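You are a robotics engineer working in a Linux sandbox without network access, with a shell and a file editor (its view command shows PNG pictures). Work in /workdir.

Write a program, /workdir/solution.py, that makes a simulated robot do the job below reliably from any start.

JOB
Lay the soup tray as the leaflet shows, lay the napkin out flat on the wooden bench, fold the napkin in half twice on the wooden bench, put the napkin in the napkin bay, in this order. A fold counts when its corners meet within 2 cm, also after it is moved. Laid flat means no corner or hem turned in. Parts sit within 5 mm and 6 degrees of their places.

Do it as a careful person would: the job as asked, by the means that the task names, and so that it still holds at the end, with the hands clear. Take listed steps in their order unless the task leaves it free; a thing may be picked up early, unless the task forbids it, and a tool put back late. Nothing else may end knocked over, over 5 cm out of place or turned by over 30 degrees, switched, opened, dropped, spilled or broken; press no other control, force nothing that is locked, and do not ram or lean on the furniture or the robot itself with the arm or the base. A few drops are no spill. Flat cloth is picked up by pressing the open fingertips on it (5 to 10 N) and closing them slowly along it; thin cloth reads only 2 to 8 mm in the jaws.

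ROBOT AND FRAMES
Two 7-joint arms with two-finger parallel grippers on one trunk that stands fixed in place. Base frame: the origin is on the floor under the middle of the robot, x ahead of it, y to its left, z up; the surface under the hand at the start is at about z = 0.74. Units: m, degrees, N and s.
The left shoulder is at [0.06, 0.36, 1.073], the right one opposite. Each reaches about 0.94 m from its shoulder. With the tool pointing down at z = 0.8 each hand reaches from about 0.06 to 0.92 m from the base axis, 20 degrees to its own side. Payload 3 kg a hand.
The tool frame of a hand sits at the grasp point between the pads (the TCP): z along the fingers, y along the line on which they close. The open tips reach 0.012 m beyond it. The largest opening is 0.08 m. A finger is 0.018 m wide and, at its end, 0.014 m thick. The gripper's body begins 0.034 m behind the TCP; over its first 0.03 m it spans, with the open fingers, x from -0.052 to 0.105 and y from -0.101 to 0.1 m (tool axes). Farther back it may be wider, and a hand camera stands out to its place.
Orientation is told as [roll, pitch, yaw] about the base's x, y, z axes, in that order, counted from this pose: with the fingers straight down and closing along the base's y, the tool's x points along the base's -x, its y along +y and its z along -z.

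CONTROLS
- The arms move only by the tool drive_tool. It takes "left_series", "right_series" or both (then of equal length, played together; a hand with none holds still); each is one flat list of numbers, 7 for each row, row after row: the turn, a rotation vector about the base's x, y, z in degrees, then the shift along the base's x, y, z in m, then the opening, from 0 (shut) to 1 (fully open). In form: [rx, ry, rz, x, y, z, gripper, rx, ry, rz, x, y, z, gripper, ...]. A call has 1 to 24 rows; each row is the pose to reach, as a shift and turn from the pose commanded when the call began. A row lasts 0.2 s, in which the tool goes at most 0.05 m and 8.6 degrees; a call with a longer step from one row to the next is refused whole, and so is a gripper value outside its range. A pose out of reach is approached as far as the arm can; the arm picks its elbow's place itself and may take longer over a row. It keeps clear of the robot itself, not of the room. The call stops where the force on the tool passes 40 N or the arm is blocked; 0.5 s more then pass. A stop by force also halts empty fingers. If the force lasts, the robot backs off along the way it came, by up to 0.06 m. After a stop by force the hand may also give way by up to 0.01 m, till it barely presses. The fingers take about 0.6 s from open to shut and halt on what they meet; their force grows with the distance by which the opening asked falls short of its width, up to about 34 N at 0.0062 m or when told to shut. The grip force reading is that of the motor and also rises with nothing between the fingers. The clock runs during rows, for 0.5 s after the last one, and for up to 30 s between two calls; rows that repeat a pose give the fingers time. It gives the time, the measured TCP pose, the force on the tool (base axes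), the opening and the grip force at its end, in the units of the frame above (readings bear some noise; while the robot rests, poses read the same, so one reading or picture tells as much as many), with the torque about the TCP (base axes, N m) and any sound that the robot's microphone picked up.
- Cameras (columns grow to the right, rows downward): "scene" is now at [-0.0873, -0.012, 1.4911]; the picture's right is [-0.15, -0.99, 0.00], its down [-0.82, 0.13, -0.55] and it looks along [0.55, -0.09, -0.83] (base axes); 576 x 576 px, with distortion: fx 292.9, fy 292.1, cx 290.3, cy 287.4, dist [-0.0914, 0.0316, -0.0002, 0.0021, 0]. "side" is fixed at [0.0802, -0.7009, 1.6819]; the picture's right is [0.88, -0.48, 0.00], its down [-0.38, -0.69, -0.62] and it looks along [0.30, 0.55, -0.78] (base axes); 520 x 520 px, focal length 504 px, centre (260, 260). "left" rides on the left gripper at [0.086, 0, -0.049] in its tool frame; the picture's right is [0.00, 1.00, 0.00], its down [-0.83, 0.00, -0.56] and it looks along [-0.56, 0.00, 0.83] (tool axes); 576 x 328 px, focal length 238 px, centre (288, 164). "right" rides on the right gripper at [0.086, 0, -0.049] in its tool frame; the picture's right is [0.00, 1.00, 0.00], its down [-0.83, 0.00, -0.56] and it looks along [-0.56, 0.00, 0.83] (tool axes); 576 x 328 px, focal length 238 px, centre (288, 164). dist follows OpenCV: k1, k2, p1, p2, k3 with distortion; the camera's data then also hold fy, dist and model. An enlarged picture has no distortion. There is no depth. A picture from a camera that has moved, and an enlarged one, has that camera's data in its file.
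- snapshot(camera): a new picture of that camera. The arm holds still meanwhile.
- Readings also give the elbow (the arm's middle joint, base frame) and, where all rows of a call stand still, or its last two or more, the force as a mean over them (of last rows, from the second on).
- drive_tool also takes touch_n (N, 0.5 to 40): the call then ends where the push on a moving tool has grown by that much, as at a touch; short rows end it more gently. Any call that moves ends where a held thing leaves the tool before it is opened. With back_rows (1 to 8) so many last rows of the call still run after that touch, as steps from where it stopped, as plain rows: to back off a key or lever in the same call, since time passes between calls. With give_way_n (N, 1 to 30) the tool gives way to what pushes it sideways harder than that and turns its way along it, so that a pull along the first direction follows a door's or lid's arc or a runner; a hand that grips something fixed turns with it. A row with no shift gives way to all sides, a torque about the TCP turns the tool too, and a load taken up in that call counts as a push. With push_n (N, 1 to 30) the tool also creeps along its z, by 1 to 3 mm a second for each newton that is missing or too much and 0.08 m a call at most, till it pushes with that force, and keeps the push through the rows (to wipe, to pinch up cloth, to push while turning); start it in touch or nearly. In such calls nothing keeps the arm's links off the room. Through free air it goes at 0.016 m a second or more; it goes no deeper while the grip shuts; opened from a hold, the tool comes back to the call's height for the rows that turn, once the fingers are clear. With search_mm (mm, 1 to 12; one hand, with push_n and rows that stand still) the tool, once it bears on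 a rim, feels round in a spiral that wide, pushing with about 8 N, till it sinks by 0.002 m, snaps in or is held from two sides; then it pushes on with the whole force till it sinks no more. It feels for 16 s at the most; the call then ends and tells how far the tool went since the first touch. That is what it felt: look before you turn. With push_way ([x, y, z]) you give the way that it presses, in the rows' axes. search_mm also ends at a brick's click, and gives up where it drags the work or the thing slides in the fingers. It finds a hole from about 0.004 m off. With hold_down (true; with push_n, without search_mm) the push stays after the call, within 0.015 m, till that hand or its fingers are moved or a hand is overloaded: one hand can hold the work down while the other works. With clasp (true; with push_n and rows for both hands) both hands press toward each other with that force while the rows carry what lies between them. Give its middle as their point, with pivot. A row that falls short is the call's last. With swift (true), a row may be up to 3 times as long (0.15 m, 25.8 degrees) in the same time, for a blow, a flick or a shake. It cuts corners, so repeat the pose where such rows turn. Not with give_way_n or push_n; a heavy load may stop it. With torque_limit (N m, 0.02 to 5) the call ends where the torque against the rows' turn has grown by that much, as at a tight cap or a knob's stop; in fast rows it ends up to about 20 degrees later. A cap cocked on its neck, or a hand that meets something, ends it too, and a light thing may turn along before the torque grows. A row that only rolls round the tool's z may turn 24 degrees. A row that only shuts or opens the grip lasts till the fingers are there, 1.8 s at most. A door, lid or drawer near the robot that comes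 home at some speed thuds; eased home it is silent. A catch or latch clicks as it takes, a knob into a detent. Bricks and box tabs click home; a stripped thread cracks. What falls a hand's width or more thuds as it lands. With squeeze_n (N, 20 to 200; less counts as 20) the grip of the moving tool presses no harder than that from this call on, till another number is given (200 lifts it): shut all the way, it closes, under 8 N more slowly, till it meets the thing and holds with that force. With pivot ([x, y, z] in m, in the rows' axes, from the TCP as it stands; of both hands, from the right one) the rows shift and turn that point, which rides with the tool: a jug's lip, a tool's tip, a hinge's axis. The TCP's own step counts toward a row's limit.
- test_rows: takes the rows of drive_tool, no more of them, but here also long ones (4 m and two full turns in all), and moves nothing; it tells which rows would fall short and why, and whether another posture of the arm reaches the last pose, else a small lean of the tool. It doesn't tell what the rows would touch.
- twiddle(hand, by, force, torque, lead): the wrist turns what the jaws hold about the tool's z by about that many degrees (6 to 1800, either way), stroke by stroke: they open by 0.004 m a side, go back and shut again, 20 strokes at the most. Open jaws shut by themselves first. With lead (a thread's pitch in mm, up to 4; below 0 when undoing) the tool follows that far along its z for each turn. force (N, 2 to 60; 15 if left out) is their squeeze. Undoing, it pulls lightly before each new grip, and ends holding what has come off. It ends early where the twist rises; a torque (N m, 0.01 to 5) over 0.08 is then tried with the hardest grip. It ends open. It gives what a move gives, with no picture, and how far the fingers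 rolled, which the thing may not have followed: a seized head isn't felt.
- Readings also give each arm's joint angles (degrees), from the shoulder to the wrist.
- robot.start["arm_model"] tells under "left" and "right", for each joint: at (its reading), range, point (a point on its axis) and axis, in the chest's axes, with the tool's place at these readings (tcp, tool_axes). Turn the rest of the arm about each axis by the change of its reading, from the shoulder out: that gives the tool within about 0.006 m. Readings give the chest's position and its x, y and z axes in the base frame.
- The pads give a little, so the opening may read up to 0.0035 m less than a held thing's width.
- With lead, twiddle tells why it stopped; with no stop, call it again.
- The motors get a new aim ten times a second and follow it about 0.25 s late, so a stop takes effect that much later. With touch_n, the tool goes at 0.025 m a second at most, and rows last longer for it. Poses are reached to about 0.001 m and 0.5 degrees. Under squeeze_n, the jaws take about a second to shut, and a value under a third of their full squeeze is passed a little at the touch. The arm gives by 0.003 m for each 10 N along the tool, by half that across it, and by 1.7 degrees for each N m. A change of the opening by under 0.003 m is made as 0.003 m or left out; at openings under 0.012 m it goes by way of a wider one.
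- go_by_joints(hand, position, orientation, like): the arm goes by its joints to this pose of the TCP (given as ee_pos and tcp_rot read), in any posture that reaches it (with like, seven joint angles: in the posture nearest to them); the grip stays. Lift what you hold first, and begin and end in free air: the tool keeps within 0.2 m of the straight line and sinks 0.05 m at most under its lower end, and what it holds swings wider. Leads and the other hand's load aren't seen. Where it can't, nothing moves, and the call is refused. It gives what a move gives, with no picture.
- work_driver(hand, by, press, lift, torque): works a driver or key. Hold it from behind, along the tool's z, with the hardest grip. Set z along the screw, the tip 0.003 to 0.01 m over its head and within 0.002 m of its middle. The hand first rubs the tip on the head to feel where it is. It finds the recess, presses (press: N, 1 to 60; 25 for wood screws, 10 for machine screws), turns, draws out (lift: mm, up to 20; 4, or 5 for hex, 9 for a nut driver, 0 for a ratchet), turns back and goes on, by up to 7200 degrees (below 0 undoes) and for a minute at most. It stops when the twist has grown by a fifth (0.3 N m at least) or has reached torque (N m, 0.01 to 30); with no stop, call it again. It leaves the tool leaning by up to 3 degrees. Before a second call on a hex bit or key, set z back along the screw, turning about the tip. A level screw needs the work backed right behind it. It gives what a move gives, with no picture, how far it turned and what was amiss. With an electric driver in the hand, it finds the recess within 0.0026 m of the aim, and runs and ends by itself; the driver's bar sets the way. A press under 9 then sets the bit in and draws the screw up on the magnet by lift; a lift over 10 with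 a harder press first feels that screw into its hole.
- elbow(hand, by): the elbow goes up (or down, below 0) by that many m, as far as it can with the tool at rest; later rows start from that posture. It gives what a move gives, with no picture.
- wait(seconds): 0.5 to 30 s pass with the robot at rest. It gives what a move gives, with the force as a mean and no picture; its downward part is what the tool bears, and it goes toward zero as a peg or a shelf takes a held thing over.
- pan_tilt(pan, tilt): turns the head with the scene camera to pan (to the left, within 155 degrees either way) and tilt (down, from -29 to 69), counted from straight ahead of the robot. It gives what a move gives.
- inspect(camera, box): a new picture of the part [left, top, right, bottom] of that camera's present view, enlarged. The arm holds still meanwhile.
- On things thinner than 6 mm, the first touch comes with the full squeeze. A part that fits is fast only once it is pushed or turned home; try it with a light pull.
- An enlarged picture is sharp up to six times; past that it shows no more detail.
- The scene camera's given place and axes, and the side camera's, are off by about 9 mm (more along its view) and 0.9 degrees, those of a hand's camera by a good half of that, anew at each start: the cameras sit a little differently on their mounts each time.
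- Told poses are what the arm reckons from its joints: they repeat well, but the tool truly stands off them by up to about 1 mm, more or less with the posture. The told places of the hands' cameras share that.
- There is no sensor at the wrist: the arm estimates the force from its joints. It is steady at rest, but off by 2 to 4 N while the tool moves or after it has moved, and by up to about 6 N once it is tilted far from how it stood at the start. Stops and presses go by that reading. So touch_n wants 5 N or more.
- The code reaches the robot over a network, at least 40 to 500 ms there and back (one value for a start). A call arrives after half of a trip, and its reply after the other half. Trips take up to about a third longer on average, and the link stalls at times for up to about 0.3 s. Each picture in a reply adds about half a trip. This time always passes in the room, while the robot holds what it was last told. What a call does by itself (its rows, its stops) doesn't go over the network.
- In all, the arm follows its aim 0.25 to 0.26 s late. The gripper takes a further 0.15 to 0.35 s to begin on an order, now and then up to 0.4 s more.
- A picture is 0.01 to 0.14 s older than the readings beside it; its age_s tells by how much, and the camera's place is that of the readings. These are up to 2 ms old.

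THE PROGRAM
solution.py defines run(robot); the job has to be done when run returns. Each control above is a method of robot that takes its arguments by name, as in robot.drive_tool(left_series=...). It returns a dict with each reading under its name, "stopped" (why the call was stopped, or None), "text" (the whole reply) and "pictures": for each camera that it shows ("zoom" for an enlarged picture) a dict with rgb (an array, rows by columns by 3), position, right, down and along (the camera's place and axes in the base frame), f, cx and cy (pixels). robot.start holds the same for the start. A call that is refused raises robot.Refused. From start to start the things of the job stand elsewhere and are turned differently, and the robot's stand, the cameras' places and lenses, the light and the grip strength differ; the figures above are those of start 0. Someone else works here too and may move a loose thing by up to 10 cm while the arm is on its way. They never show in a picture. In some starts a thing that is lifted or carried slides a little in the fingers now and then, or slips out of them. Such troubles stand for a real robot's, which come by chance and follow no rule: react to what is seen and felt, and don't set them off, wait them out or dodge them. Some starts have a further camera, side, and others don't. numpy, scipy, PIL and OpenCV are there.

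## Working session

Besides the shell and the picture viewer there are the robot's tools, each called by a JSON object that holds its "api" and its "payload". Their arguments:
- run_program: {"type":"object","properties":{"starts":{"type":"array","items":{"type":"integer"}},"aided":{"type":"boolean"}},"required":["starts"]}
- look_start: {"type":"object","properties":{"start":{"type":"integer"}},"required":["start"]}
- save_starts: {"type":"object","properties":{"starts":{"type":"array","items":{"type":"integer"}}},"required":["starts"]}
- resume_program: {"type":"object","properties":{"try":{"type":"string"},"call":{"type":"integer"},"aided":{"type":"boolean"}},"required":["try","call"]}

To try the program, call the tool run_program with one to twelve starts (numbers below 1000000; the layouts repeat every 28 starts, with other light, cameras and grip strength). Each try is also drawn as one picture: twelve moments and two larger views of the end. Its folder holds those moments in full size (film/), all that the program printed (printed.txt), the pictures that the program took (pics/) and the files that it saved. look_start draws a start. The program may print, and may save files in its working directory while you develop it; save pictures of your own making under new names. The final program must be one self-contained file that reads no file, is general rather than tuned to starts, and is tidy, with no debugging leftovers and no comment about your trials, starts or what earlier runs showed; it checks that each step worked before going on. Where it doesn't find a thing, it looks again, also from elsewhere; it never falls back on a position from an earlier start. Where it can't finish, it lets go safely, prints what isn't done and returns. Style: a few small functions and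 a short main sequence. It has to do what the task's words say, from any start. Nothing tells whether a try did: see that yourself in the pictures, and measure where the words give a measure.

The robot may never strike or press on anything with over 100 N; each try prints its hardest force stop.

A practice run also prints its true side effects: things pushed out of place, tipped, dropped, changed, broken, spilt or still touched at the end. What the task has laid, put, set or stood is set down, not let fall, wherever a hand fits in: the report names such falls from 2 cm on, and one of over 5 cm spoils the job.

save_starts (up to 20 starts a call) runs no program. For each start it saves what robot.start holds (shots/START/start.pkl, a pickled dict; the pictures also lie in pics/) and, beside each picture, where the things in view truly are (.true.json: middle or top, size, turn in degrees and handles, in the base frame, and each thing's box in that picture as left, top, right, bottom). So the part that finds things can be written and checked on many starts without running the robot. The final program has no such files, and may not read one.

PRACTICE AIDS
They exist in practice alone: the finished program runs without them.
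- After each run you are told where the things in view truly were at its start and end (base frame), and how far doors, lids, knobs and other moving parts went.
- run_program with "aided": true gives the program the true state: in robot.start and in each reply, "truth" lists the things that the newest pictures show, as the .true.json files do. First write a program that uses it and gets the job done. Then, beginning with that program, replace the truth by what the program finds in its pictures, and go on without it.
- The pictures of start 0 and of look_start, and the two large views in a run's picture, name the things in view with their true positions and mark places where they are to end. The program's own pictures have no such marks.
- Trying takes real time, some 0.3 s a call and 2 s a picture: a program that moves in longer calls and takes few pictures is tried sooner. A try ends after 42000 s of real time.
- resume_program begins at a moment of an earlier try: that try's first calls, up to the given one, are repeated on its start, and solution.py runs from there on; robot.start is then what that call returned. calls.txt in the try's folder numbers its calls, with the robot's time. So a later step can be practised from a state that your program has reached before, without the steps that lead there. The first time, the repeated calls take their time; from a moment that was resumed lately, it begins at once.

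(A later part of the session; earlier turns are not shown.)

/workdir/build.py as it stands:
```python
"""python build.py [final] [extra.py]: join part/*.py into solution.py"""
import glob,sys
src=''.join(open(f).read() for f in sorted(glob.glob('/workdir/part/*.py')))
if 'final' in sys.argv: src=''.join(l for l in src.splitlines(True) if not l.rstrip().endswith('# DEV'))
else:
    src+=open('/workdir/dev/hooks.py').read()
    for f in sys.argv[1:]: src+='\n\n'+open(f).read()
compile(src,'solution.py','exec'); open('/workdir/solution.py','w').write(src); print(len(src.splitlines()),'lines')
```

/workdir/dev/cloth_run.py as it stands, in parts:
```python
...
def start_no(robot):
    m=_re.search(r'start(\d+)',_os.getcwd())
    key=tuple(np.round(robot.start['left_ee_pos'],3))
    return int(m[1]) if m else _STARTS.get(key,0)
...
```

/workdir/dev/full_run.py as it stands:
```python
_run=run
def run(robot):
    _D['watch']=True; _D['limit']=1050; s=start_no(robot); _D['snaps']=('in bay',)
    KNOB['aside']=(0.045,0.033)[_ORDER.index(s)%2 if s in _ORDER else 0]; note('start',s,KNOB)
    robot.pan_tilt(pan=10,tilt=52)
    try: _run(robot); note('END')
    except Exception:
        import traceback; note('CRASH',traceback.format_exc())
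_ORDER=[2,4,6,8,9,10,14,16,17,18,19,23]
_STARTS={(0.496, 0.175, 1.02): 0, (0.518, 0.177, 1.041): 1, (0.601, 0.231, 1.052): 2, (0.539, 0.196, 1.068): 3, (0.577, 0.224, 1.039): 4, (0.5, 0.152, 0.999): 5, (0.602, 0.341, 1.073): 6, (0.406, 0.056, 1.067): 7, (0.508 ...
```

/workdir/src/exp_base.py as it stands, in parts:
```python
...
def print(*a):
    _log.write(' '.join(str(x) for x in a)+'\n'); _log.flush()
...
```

```bash
cd /workdir && cat part/50_bench.py part/60_laying.py; python -c "import pyflakes; print('pyflakes ok')"
```

```text
# ---------------------------------------------------------------- the bench and what stands on it

CELL, CORNER, CELLS = 0.002, np.array([-0.1, -1.0]), (650, 950)
MARGINS = (0.004, 0.007, 0.011, 0.018)
COUNTS = {"lid": 1, "bowl": 1, "tumbler": 1, "stand": 1, "coaster": 1, "shaker": 1, "dish": 3}
WARE, REST = (0.48, -0.47), {"left": np.array([0.42, 0.56, 1.02]), "right": np.array([0.42, -0.56, 1.02])}


def cells(points):
    index = np.clip(np.rint((np.asarray(points)[..., :2] - CORNER) / CELL).astype(int), 0, np.subtract(CELLS, 1))
    return index[..., 0], index[..., 1]


def disc(radius):
    reach = int(radius / CELL + 0.5)
    return np.uint8(np.hypot(*np.mgrid[-reach:reach + 1, -reach:reach + 1]) <= radius / CELL + 0.3)


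def tray_points(tray):
    tops = [box((x0, y0, height), (x1, y1, height), 0.003) for x0, y0, x1, y1, height in WALLS]
    points = np.vstack([*tops, box((-0.16, -0.145, 0), (0.16, 0.145, 0), 0.005), TRAY_EDGES[:, [0, 1, 4]]])
    return np.c_[on_tray(tray, points), FLOOR + points[:, 2]]


def leaflet_body(leaflet):
    """The leaflet's sloping face and the prop behind it."""
    across, up, _ = box((-0.21, 0, 0), (0.21, 0.4, 0), 0.005).T
    points = leaflet_points(leaflet[None], across, up)[0]
    return np.c_[points[:, :2], np.minimum(points[:, 2], BENCH + 0.267)]


def moved_with(piece, before, after):
    """The piece after the tray under it has gone from one pose to the other."""
    return piece.within(at(before, 0), turn(UP, before[2])).moved(at(after, 0), turn(UP, after[2]))


class Relief:
    """The height of what stands on the bench, cell by cell, grown sideways by each of the margins."""

    def __init__(self, ground_heights, points):
        heights = ground_heights.copy()
        np.maximum.at(heights, cells(points), points[:, 2])
        self.grown = np.array([cv2.dilate(heights, disc(margin)) for margin in MARGINS])

    def rise(self, points):
        """For each margin, how far the points would have to rise to be clear."""
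        return (self.grown[(slice(None), *cells(points))] - points[:, 2]).max(1)

    def crowding(self, points):
        return np.dot(self.rise(points) > -0.001, (20, 3, 1, 0.3))


class Bench:
    """Where everything was last seen, and the moves that keep clear of it. held is the piece in the right tool's frame."""

    def __init__(self, arms):
        self.arms, self.tray, self.leaflet, self.held, self.front, self.left = arms, None, None, None, None, None
        self.pieces, self.vacated = [], []
        self.heights = np.full(CELLS, BENCH, np.float32)
        for shoulder in SHOULDER.values():
            cv2.circle(self.heights, tuple(int(k) for k in cells(shoulder)[::-1]), int(0.11 / CELL), 1.15, -1)

    def relief(self, without=None):
        points = [np.zeros((0, 3))] + [piece.skin() for piece in self.pieces if piece is not without]
        points += [] if self.tray is None else [tray_points(self.tray)]
        points += [] if self.leaflet is None else [leaflet_body(self.leaflet)]
        return Relief(self.heights, np.vstack(points))

    def room(self, xy):
        """Whether a piece can stand here, as far as the leaflet and the clutter go."""
        ahead, across = in_tray(self.leaflet, xy)
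        return self.heights[cells(xy)] < BENCH + 0.02 and not (-0.005 < ahead < 0.25 and abs(across) < 0.21)

    def is_on_tray(self, xy):
        return np.all(abs(in_tray(self.tray, xy)) < [0.16, 0.145])

    def levels(self, xy):
        """The heights of what a piece may stand on here."""
        return (FLOOR,) if self.is_on_tray(xy) else (BENCH, BENCH + 0.01)

    def route(self, hand, position, rotation):
        """Poses that lead up, across at the lowest safe height, and down to this pose."""
        relief, start = self.relief(), self.arms.pose(hand)
        solid = np.vstack([hand_points(self.arms.width(hand))] + ([self.held.skin()] if self.held and hand == "right" else []))
        yaws = [yaw_and_lean(hand, *pose)[0] for pose in (start, (position, rotation))]
        count = int(max(np.linalg.norm(position - start[0]) / 0.04, abs(yaws[1] - yaws[0]) / 6.5)) + 2
        straight = between(hand, start, (position, rotation), np.linspace(0, 1, count))
        level, way = BENCH, straight
        for _ in range(2):
            rises = [(p[2], relief.rise(solid @ r.T + p)[-1] + 0.015) for p, r in way]
            level = max([level] + [z + rise for z, rise in rises if rise > 0])
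            way = [eased(hand, at(p, max(p[2], level)), r) for p, r in straight]
        return way[int(start[0][2] > level):] + [(position, rotation)] * int(position[2] < level)

    def travel(self, hand, position, rotation, opening=None):
        """Move over everything on the bench to this pose, or as near to it as the arm comes with ease."""
        for _ in range(3):
            way = self.route(hand, position, rotation)
            stopped = self.arms.go(*({hand: (*pose, opening if k else None)} for k, pose in enumerate(way, len(way) == 1)))
            if not stopped or "left the tool" in stopped:
                return
            here, turned = self.arms.pose(hand)
            self.arms.go({hand: eased(hand, at(here, max(here[2], BENCH + 0.22)), turned)})
            self.arms.repose(hand, *eased(hand, at(position, max(position[2], BENCH + 0.24)), rotation))
        raise Unfinished(f"the {hand} arm cannot get to {np.round(position, 2)}")

    def rest(self, hand):
        self.travel(hand, REST[hand], tool(0), FULLY_OPEN)

    def look(self, hand):
        return self.arms.look(hand).without([self.held.moved(*self.arms.pose("right"))] if self.held else [])

    def view(self, hand, xy, span, yaw, slant, z=BENCH):
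        self.travel(hand, *viewpoint(at(xy, z), span, yaw, slant), None if self.held else FULLY_OPEN)
        return self.look(hand)

    def set_tray(self, tray):
        """Take this for the tray's pose; what stands on it has gone along."""
        self.pieces = [moved_with(p, self.tray, tray) if self.is_on_tray(p.middle) else p for p in self.pieces]
        self.tray = tray

    def find_tray(self, hand):
        """Find the tray, and by it this camera's true place on its mount and the colour of the bench's wood."""
        arms, side = self.arms, 1 if hand == "right" else -1
        for xy in ((0.45, -0.05), (0.45, -0.25), (0.45, 0.1), (0.38, -0.1)):
            overview = self.view(hand, xy, 0.48, 0, 0)
            tray, _, quality = fit_tray(search_tray(overview), [overview])
            note("tray searched", tray, quality)  # DEV
            if quality > 0.3:
                self.set_tray(tray)
                yaw = heading(at(tray, 0) - SHOULDER[hand])
                views = [overview] + [self.view(hand, tray, span, yaw + side * a, slant) for span, a, slant in ((0.34, 60, 15), (0.26, -90, 20))]
                views = [view.without(self.pieces) for view in views]
                tray, mount, quality = fit_tray(tray, views, arms.mount[hand], (0.014, 0.01, 0.006, 0.003, 0.002))
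                note_tray("tray", tray, quality, mount)  # DEV
                if quality > 0.5:
                    self.set_tray(tray)
                    arms.mount[hand], arms.wood[hand] = mount, arms.wood[hand] + wood_tint(overview, tray)
                    return
        raise Unfinished("the tray was not found")

    def find_edges(self):
        """Where the bench ends in front and on the left: lines that two views agree on, with less yellow beyond."""
        corner, step, rises = np.array([0.18, self.tray[1] + 0.26]), np.repeat([-1.0, 1.0], 4), []
        for middle in ((0.25, 0.1), (0.32, 0.18)):
            view = self.view("left", corner + middle, 0.45, 0, 0)
            yellow = ground(view, view.tint.sum(2), BENCH, corner, (170, 260), CELL)
            rises.append([np.correlate(np.median(yellow[:110, :130], axis=1), step), np.correlate(np.median(yellow[90:], axis=0), -step)])
        self.front, self.left = corner + CELL * np.array([np.minimum(*rise).argmax() + 4 for rise in zip(*rises)])
        note("edges", self.front, self.left)  # DEV

    def follow_tray(self, hand, view):
        """Bring the tray's pose up to date by this view, or seek the tray anew if it has been moved."""
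        tray, _, quality = fit_tray(self.tray, [view.without(self.pieces)], reaches=(0.005, 0.002, 0.001), slack=(0.002, 0.002, 0.3))
        note_tray("local", tray, quality)  # DEV
        if quality > 0.45:
            self.set_tray(tray)
        else:
            self.find_tray(hand)

    def find_leaflet(self):
        self.leaflet = search_leaflet([self.view("right", (0.72, y), 0.5, yaw, 42) for y, yaw in ((-0.02, 0), (-0.2, 0))])
        note_leaflet(self.leaflet)  # DEV

    def note_clutter(self, views):
        """Enter the tableware's board and the cloth that lies about, both more yellow than the bench."""
        for yellow, z, top in ((0.14, 0.01, 0.01), (0.44, 0.03, 0.06)):
            seen = [ground(view, view.free, BENCH + z, CORNER, CELLS, CELL) for view in views]
            shown = [ground(view, view.free & (view.tint[..., 1] > yellow), BENCH + z, CORNER, CELLS, CELL) for view in views]
            patch = cv2.morphologyEx(np.uint8(sum(shown) > 0.6 * sum(seen)), cv2.MORPH_OPEN, disc(0.012))
            self.heights = np.maximum(self.heights, BENCH + top * patch.astype(np.float32))

    def missing(self):
        return {kind: count - have for kind, count in COUNTS.items() if (have := sum(p.kind == kind for p in self.pieces)) < count}

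    def find_pieces(self, near):
        """Look round this place, then over the rest of the bench, till every piece is found."""
        places = [(near, 0.42, 0), (near, 0.32, 35), (WARE, 0.42, 20), (self.tray, 0.42, 0), ((0.6, -0.55), 0.42, 0),
                  ((0.4, -0.65), 0.42, 0), ((0.45, 0.1), 0.42, 35)]
        for xy, span, yaw in places:
            if not self.missing():
                return
            views = [self.view("right", xy, span, yaw + a, slant) for a, slant in ((90, 25), (0, 0), (-70, 25))]
            self.note_clutter(views)
            for kind, count in self.missing().items():
                self.pieces += search_pieces(kind, count, views, self, xy, 1.6 * span)
        if self.missing():
            raise Unfinished("not found: " + ", ".join(self.missing()))

    def beside(self, piece):
        """The pieces but this one and those that it stands on or under."""
        return [other for other in self.pieces if distance(other.middle, piece.middle) > 0.02]

    def seen_again(self, piece, view):
        """The piece as this view shows it, or None if it is no longer about there."""
        view = view.without(self.beside(piece))
        fit = fit_piece(piece, [view], SLIDING, (0.005, 0.003, 0.002))
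        fit.colour = coloured_share(fit, [view])
        note_piece("again", fit, piece)  # DEV
        return fit if convincing(fit) and np.linalg.norm(fit.middle - piece.middle) < 0.012 else None

    def refresh(self, piece, view):
        """The piece as this view shows it; if it is gone, it is sought and None returned."""
        seen = self.seen_again(piece, view)
        if seen:
            self.pieces[self.pieces.index(piece)] = seen
        else:
            self.seek([piece])
        return seen

    def check_pieces(self, view, pieces):
        """Seek again those of these pieces that this view should show where they were, and does not."""
        self.seek([piece for piece in pieces
                   if view.without(self.beside(piece)).sees(piece.skin()).mean() > 0.7 and not self.seen_again(piece, view)])

    def measure(self, piece):
        """Fit the piece anew from three sides, or else seek it."""
        yaw = heading(piece.middle - SHOULDER["right"]) + 30
        views = [self.view("right", piece.middle, 0.24, yaw + a, 25, piece.middle[2]).without(self.beside(piece)) for a in (80, 0, -80)]
        fit = best_fit(piece.kind, piece.middle, [piece.lowest()], views)
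        note_piece("measured", fit, piece)  # DEV
        if convincing(fit):
            self.pieces[self.pieces.index(piece)] = fit
        else:
            self.seek([piece])

    def seek(self, gone):
        self.pieces = [piece for piece in self.pieces if piece not in gone]
        if gone:
            self.find_pieces(gone[0].middle)


# ---------------------------------------------------------------- laying the tray

# The width of what the pads hold of each piece, and where they may hold it: how high above the foot, how far off the axis.
WIDTHS = {"coaster": 0.058, "stand": 0.007, "bowl": 0.007, "lid": 0.026, "dish": 0.051, "shaker": 0.034, "tumbler": 0.055}
HOLDS = {"coaster": [(0.0135, 0), (0.016, 0)], "stand": [(0.021, 0.0415), (0.021, -0.0415)], "bowl": [(0.053, 0.048), (0.053, -0.048)],
         "lid": [(0.036, 0)], "dish": [(0.028, 0)], "shaker": [(0.030, 0), (0.020, 0)], "tumbler": [(0.055, 0), (0.040, 0)]}
BOWL_WALL_SLOPE = 5
# The leaflet's steps: the piece, the ring that it goes in or over, and the height of its foot above the tray's floor.
LAYING = [("coaster", "coaster", 0), ("stand", "stand", 0), ("bowl", "stand", 0.0045), ("lid", "stand", 0.0605),
          ("dish", "dish 1", 0), ("dish", "dish 2", 0), ("dish", "dish 3", 0), ("shaker", "shaker", 0), ("tumbler", "coaster", 0.010)]


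def place_of(bench, step):
    """The piece as it is to stand: over its ring, drawn a little towards what it stands on."""
    kind, ring, height = step
    middle = on_tray(bench.tray, RINGS[ring])
    below = [p.middle[:2] for p in bench.pieces if p.kind != kind and p.lowest() < FLOOR + height and distance(p.middle, middle) < 0.005]
    return Piece(kind, at(np.mean([middle] + below[-1:], axis=0), FLOOR + height + SHAPES[kind].height / 2))


def is_in_place(piece, place):
    return piece.kind == place.kind and np.linalg.norm(piece.middle - place.middle) < 0.004 and piece.tilt() < 4.5


def grip_pose(piece, hold, lean, spin):
    """The tool's pose with its pads on the piece, turned by spin round its axis and by lean round the closing line."""
    height, offset = hold
    level = piece.axes @ tool(spin)
    rotation = level @ turn([1, 0, 0], np.sign(offset) * BOWL_WALL_SLOPE * (piece.kind == "bowl")) @ turn([0, 1, 0], lean)
    return piece.level(height) + offset * level[:, 1] - 0.005 * rotation[:, 2], rotation


def best_spin(relief, piece, hold, lean, play):
    """The cost, pose and opening of the best way round to hold the piece like this."""
    best = (np.inf, None, None)
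    for spin in range(0, 360, 6):
        position, rotation = grip_pose(piece, hold, lean, spin)
        slope, steep = abs(angle(rotation[:, 1], UP) - 90), angle(rotation[:, 2], -UP)
        if slope < 20 and steep < 52:
            effort = max(strain("right", position + height * UP, rotation) for height in (0, 0.02))
            for gap in play:
                opening = min(WIDTHS[piece.kind] + gap, FULLY_OPEN)
                cost = relief.crowding(hand_points(opening) @ rotation.T + position) + (play[0] - gap) / 0.008
                cost += 2 * effort ** 2 + 20 * (effort > 1) + slope / 8 + (steep / 30) ** 2
                cost += abs(np.subtract(*yaw_and_lean("right", position, rotation)[:2])) / 300
                best = min(best, (cost, (position, rotation), opening), key=lambda option: option[0])
    return best


def plan_move(bench, piece, places, leans):
    """The cheapest way to take the piece to one of these (cost, place): cost, grip, opening, place and last pose."""
    relief, holds, best = bench.relief(without=piece), HOLDS[piece.kind], (40,)
    grips = [(*best_spin(relief, piece, hold, lean, (0.018, 0.010)), hold, lean) for hold in holds for lean in leans]
    for cost, grip, opening, hold, lean in sorted(grips, key=lambda option: option[0]):
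        cost += hold[0] != holds[0][0]
        for extra, place in places:
            if cost + extra < best[0]:
                more, pose, _ = best_spin(relief, place, hold, lean, (0.009,))
                best = min(best, (cost + extra + more, grip, opening, place, pose), key=lambda plan: plan[0])
    return best


def spare_places(bench, piece):
    """Free places, each with its cost, where the piece can be stood up, stood up all but a little, or laid down anew."""
    relief, places = bench.relief(without=piece), []
    for spot in [*bench.vacated, at(on_tray(bench.tray, BAY), FLOOR)]:
        axes = [(0, UP)] + [(tip / 6, turn(at(towards(a), 0), tip) @ UP) for tip in (8, 16) for a in range(0, 360, 45)]
        axes += [(13, turn(UP, a) @ piece.axis) for a in range(0, 360, 45) if distance(piece.middle, spot) > 0.05]
        for cost, axis in axes:
            place = Piece(piece.kind, spot, axis)
            place = Piece(piece.kind, spot + (spot[2] - place.lowest()) * UP, axis)
            if relief.rise(place.skin() + 0.005 * UP)[2] < 0:
                places.append((cost, place))
    return sorted(places, key=lambda option: option[0])


def choose_move(bench, piece, place):
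    plan = plan_move(bench, piece, [(0, place)], range(-36, 37, 6) if piece.tilt() > 30 else (0, -12, 12, -24, 24))
    if plan[0] > 12:
        plan = min(plan, plan_move(bench, piece, spare_places(bench, piece), range(-132, 133, 12)), key=lambda plan: plan[0])
    note("plan", piece.kind, plan[0], plan[1:] and (plan[1][0], yaw_and_lean("right", *plan[1]), plan[2], plan[3].middle, plan[3].tilt(), yaw_and_lean("right", *plan[4])))  # DEV
    if plan[0] > 24:
        raise Unfinished(f"there is no room to take hold of the {piece.kind}")
    return plan[1:]


def close_view(bench, piece, rotation):
    """Look at the piece from close by, with the hand turned as for the grip."""
    yaw = yaw_and_lean("right", piece.middle, rotation)[0]
    span = 0.13 + piece.shape.radius
    poses = [viewpoint(piece.middle, span, yaw, slant) for slant in (25, 15, 35, 5, 45)]
    relief = bench.relief()
    pose = min(poses, key=lambda pose: max(stretch("right", *pose), 0.75) + relief.crowding(hand_points(FULLY_OPEN) @ pose[1].T + pose[0]))
    lift = max(0, relief.rise(hand_points(FULLY_OPEN) @ pose[1].T + pose[0])[-1] + 0.016)
    bench.travel("right", pose[0] + lift * UP, pose[1], FULLY_OPEN)
    return bench.arms.look("right")


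def descend(arms, hand, position, rotation, beyond=0.0):
    """Go gently down to this pose, or till something is touched. Returns how far above it the tool stopped."""
    arms.go({hand: (position - beyond * UP, rotation)}, step=0.002 if beyond else 0.005, touch_n=7)
    return arms.pose(hand)[0][2] - position[2]


def has_hold(arms, kind):
    return abs(arms.width("right") - WIDTHS[kind] + 0.001) < min(0.006, 0.6 * WIDTHS[kind])


def let_go(arms, opening):
    """Open the fingers and draw them up clear of the piece."""
    position, rotation = arms.pose("right")
    arms.go({"right": (position, rotation, opening)}, rows=2, hold=2)
    arms.go({"right": (position + 0.025 * unit(UP - (UP @ rotation[:, 1]) * rotation[:, 1]), rotation)}, step=0.015)


def pick(bench, piece, grip, opening):
    """Take hold of the piece, and tell whether that worked."""
    arms, (position, rotation) = bench.arms, grip
    way_in = unit(UP - (UP @ rotation[:, 1]) * rotation[:, 1])
    depth = (piece.skin() @ way_in).max() - position @ way_in + 0.02
    bench.travel("right", *eased("right", position + (depth + 0.015) * way_in, rotation), opening)
    arms.go({"right": (position + 0.02 * way_in, rotation, opening)}, step=0.02, touch_n=8)
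    if not arms.is_at("right", position + 0.02 * way_in, rotation) or descend(arms, "right", position, rotation) > 0.005:
        let_go(arms, opening)
        return False
    held = piece.within(position + rotation @ ((arms.pose("right")[0] - position) @ rotation * [1, 0, 1]), rotation)
    arms.go({"right": (None, None, WIDTHS[piece.kind] + 0.004)})
    arms.shut(["right"])
    note("gripped", piece.kind, arms.width("right"), arms.state["right_grip_force"])  # DEV
    if not has_hold(arms, piece.kind):
        let_go(arms, opening)
        return False
    bench.pieces.remove(piece)
    bench.held = held
    if piece.kind == "lid" and piece.tilt() < 1 and not bench.is_on_tray(piece.middle):
        bench.vacated.append(piece.level(0))
    return True


def pose_for(held, place, rotation):
    """The tool's pose, turned about like this, that has the held piece in this place."""
    rotation = swing(rotation @ held.axis, place.axis) @ rotation
    return place.middle - rotation @ held.middle, rotation


def put(bench, place, rotation):
    """Carry the held piece to its place, by the tray as seen on arrival, and set it down.

    Returns the piece as it should stand now, or None if it was lost, and whether it went all the way down.
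    """
    arms, held, goes_on_tray = bench.arms, bench.held, bench.is_on_tray(place.middle)
    for _ in range(3):
        position, rotation = pose_for(held, place, rotation)
        bench.travel("right", *eased("right", position + 0.06 * UP, rotation))
        before = bench.tray
        if goes_on_tray and has_hold(arms, held.kind):
            bench.follow_tray("right", bench.look("right"))
            place = moved_with(place, before, bench.tray)
        if not has_hold(arms, held.kind):
            bench.held = None
            return None, False
        if distance(before, bench.tray) < 0.01:
            break
    position, rotation = pose_for(held, place, rotation)
    arms.go({"right": (position + 0.025 * UP, rotation)}, step=0.02, hold=1, touch_n=8)
    short = descend(arms, "right", position, rotation, 0.004)
    note("set down", held.kind, short, arms.pose("right")[0] - position)  # DEV
    bench.held, lost = None, not has_hold(arms, held.kind)
    let_go(arms, min(WIDTHS[held.kind] + 0.009, FULLY_OPEN))
    if 1 < place.tilt() < 30:
        return Piece(place.kind, at(place.level(0), place.lowest() + place.shape.height / 2)), False
    return place, abs(short) < 0.0025 and place.tilt() < 1 and not lost


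def move_piece(bench, piece, place):
    """One try at taking the piece to its place. Afterwards the bench knows where it is."""
    grip, *_ = choose_move(bench, piece, place)
    piece = bench.refresh(piece, close_view(bench, piece, grip[1]))
    if not piece:
        return
    grip, opening, target, (_, rotation) = choose_move(bench, piece, place)
    if not pick(bench, piece, grip, opening):
        return bench.measure(piece)
    placed, seated = put(bench, target, rotation)
    if not placed:
        return bench.find_pieces((bench.arms.pose("right")[0] + piece.middle) / 2)
    bench.pieces.append(placed)
    seen = seated and bench.seen_again(placed, close_view(bench, placed, rotation))
    if seen and distance(seen.middle, placed.middle) < 0.003:
        bench.pieces[-1] = seen
    else:
        bench.measure(placed)


def lay_piece(bench, step):
    """One step of the leaflet, tried till the piece is seen in its place."""
    def nearest():
        earlier = [place_of(bench, other) for other in LAYING[:LAYING.index(step)] if other[0] == step[0]]
        loose = [p for p in bench.pieces if p.kind == step[0] and all(distance(p.middle, q.middle) > 0.015 for q in earlier)]
        return min(loose, key=lambda piece: distance(piece.middle, place_of(bench, step).middle))

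    for tries in itertools.count():
        if is_in_place(nearest(), place_of(bench, step)):
            return
        if tries == 10:
            raise Unfinished(f"the {step[0]} could not be put in its place")
        bench.check_pieces(bench.view("right", nearest().middle, 0.33, 20, 5), [p for p in bench.pieces if not bench.is_on_tray(p.middle)])
        move_piece(bench, nearest(), place_of(bench, step))


def check_tray(bench):
    """Look over the laid tray, and lay again what no longer stands in its place."""
    view = bench.view("right", bench.tray, 0.36, heading(at(bench.tray, 0) - SHOULDER["right"]), 10)
    bench.follow_tray("right", view)
    for piece in [piece for piece in bench.pieces if piece.kind in ("lid", "dish", "shaker", "tumbler")]:
        seen = bench.seen_again(piece, view)
        if piece in bench.pieces and not (seen and distance(seen.middle, piece.middle) < 0.004):
            bench.measure(piece)
    for step in LAYING:
        lay_piece(bench, step)


def lay_tray(bench):
    for step in LAYING:
        lay_piece(bench, step)
    check_tray(bench)Traceback (most recent call last):
  File "<string>", line 1, in <module>
    import pyflakes; print('pyflakes ok')
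    ^^^^^^^^^^^^^^^
ModuleNotFoundError: No module named 'pyflakes'
```

```bash
cd /workdir && cat >> build.py <<'E'
import dis,builtins,types
def _codes(c):
    yield c
    for k in c.co_consts:
        if isinstance(k,types.CodeType): yield from _codes(k)
top=compile(src,'solution.py','exec')
made={i.argval for c in _codes(top) for i in dis.get_instructions(c) if i.opname in('STORE_NAME','STORE_GLOBAL')}|set(dir(builtins))
bad={(i.argval,c.co_name) for c in _codes(top) for i in dis.get_instructions(c) if i.opname in('LOAD_GLOBAL','LOAD_NAME') and i.argval not in made}
print('UNDEFINED',bad) if bad else print('names ok')
E
python - <<'E'
s=open('/workdir/dev/full_run.py').read()
s="def start_no(robot):\n    return _STARTS.get(tuple(float(x) for x in np.round(robot.start['left_ee_pos'],3)),0)\n"+s
open('/workdir/dev/full_run.py','w').write(s)
E
python build.py dev/full_run.py; cat dev/hooks.py | cut -c1-250
```

```text
2036 lines
names ok


# ---- dev hooks
import time as _time, pickle as _pickle, os as _os
np.set_printoptions(suppress=True, precision=4, linewidth=200)
_KIND={'straw bowl stand':'stand','clay soup bowl':'bowl','soup bowl lid':'lid','sauce dish':'dish','cork coaster':'coaster','red clay tumbler':'tumbler','salt shaker':'shaker'}
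_D={'log':None,'truth':[],'n':0,'t0':_time.time(),'sim':0,'calls':0}
def _fmt(x):
    if isinstance(x,(float,np.floating)): return '%.4g'%x
    if isinstance(x,(tuple,list)): return '('+' '.join(_fmt(y) for y in x)+')'
    if isinstance(x,np.ndarray): return '['+' '.join(_fmt(y) for y in np.round(x.astype(float),4).ravel())+']'
    return str(x)
def note(*a):
    line=' '.join(_fmt(x) for x in a)
    if _os.environ.get('OFFLINE'):
        if _os.environ['OFFLINE']=='1': print(line)
        return
    if _D['log'] is None: _D['log']=open('log.txt','a')
    _D['log'].write(line+'\n'); _D['log'].flush()
def note_move(arms,path,origin,options):
    s=arms.state; _D['sim']=s['time_s']
    note('  go t=%.1f r=%d'%(s['time_s'],_time.time()-_D['t0']),s['stopped'] or '',options or '',*[(h[0],np.array(s[h+'_ee_pos']),np.array(s[h+'_tcp_rot']),'err',round(1000*np.linalg.norm(s[h+'_ee_pos']-origin[h][0]),1),np.array(s[h+'_contact_force']
def note_view(arms,hand,reply,view):
    _D['n']+=1; _D['truth']=reply.get('truth') or []
    note('  view',_D['n'],hand,np.array(arms.state[hand+'_joint angles']))
    pic=dict(view.picture); pic['rgb']=cv2.imencode('.png',pic['rgb'])[1]
    pic.update(tcp=arms.pose(hand),width=arms.width(hand),mount=arms.mount[hand],wood=arms.wood[hand],truth=_D['truth'],hand=hand)
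    _pickle.dump(pic,open('view%03d.pkl'%_D['n'],'wb'))
def _true(piece):
    T=[t for t in _D['truth'] if _KIND.get(t['name'])==piece.kind]
    if not T: return ''
    t=min(T,key=lambda t:distance(t['centre'],piece.middle))
    return 'true err %s tilt %s'%(_fmt(((piece.middle-t['centre'])*1000).round(1)),t['tilt'])
def note_piece(tag,piece,before=None):
    note(' ',tag,piece.kind,piece.middle,'tilt %.1f m %.2f c %.2f'%(piece.tilt(),piece.match,getattr(piece,'colour',-1)),'' if before is None else ('moved',((piece.middle-before.middle)*1000).round(1)),_true(piece))
def note_tray(tag,tray,quality,mount=None):
    T=[t for t in _D['truth'] if t['name']=='soup tray']
    note(' ',tag,tray,'q %.2f'%quality,'' if mount is None else np.r_[np.degrees(mount[:3]),mount[3:]*1000].round(2),T and (T[0]['centre'],T[0]['yaw']))
def note_leaflet(L):
    T=[t for t in _D['truth'] if 'leaflet' in t['name']]
    note('  leaflet',L,T and L-np.r_[T[0]['centre'][:2]-.0965*towards(T[0]['yaw']+90),T[0]['yaw']+90])
def note_held(arms,held,seen):
    s=seen.within(*arms.pose('right')); T=[t for t in _D['truth'] if _KIND.get(t['name'])==held.kind]
    p,R=arms.pose('right')
    tr=T and ((min((np.array(t['centre']) for t in T),key=lambda c:distance(c,seen.middle))-p)@R-held.middle)*1000
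    note('  held',held.kind,'seen-model',((s.middle-held.middle)*1000).round(1),'turn %.1f m %.2f'%(angle(s.axis,held.axis),seen.match),'true-model',tr if len(T)==0 else tr.round(1))
def _nap():
    T=[t for t in _D['truth'] if t['name']=='napkin']
    if not T: return 'napkin unseen'
    K=np.array(T[0]['own_corners']); _D['K']=K
    d=[int(round(1000*np.linalg.norm(K[i]-K[j]))) for i,j in ((0,1),(1,2),(2,3),(3,0),(0,2),(1,3))]
    return 'NAP open %.2f top %.3f d %s K %s'%(T[0]['lies_open'],T[0]['top_z'],d,(K*1000).round().astype(int).tolist())
def note_sheet(sheet):
    note(' sheet v%d share %.3f whole %d'%(_D['n'],sheet.share,sheet.whole),sheet.middle,_nap())
def note_cloth(arms,tag):
    if not _D.get('watch'): return note(' ',tag,[arms.width(h) for h in HANDS])
    r=arms.robot.snapshot(camera='scene'); _D['truth']=r.get('truth') or []
    note(' ',tag,[arms.width(h) for h in HANDS],_nap())
def _snap(arms,tag,cams):
    _D['k']=_D.get('k',0)+1
    for c in cams:
        r=arms.robot.snapshot(camera=c); cv2.imwrite('s%03d_%s_%s.jpg'%(_D['k'],tag.replace(' ','_'),c[0]),r['pictures'][c]['rgb'][...,::-1])
def _off(hold):
    K=_D['K']; out=[]
    for h,c in hold.corners().items():
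        k=K[np.argsort(np.linalg.norm(K[:,:2]-c,axis=1))[:2]]
        out.append([(int(1000*(q[:2]-c)@towards(hold.way)),int(1000*(q[:2]-c)@towards(hold.line)),int(1000*(q[2]-BENCH))) for q in k if distance(q,c)<0.1])
    return out
def note_snap(arms,tag,end=None,cams=HANDS):
    if _D.get('watch') and tag in _D.get('snaps',()): _snap(arms,tag,cams)
    if tag in ('low','down') and tag not in _D.get('snaps',()): return
    note_cloth(arms,tag)
    if end is not None and 'K' in _D and _D.get('watch'): note('  OFF',_off(end))
def note_corners(hold,corners):
    _nap(); K=_D.get('K')
    note('  corners',*[None if c is None else ('moved',((c-e)*1000).round(0),'err',None if K is None else ((c-K[np.linalg.norm(K[:,:2]-c,axis=1).argmin(),:2])*1000).round(0)) for c,e in zip(corners,hold.corners().values())])
def note_fold(n):
    note('STAGE',n,'t=%d'%_D['sim'],_nap())
def next_variant(end):
    if end.half>0.115: _D['v']=_D.get('v',0)+1
    KNOB.update(two=int(_D.get('v',0)%3>0))
    note('variant',KNOB['two'],0,end.half)
def note_strip(bench,end):
    if not _D.get('watch'): return
    arms=bench.arms
    arms.go({h:(at(arms.pose(h)[0],BENCH+0.06),) for h in HANDS})
    arms.go(end.wider(-0.025).astride(0.07),hold=1)
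    for h in HANDS: bench.look(h)
    note('STRIPVIEWS',_D['n']-1,_D['n'],str(end),_nap())
def note_quarter(bench,corners):
    pass
def enough_lays():
    _D['flats']=_D.get('flats',0)+1; note('FLAT',_D['flats'])
    return _D['flats']>=_D.get('want',1) or _D['sim']>_D.get('limit',1e9)-130

def note_step(bench,name):
    note('STEP',name,'t=%d'%_D['sim'])
    if name.startswith('lay the tray'): _pickle.dump(dict(tray=bench.tray,leaflet=bench.leaflet,front=bench.front,left=bench.left,mount=bench.arms.mount,wood=bench.arms.wood),open('bench.pkl','wb'))
```

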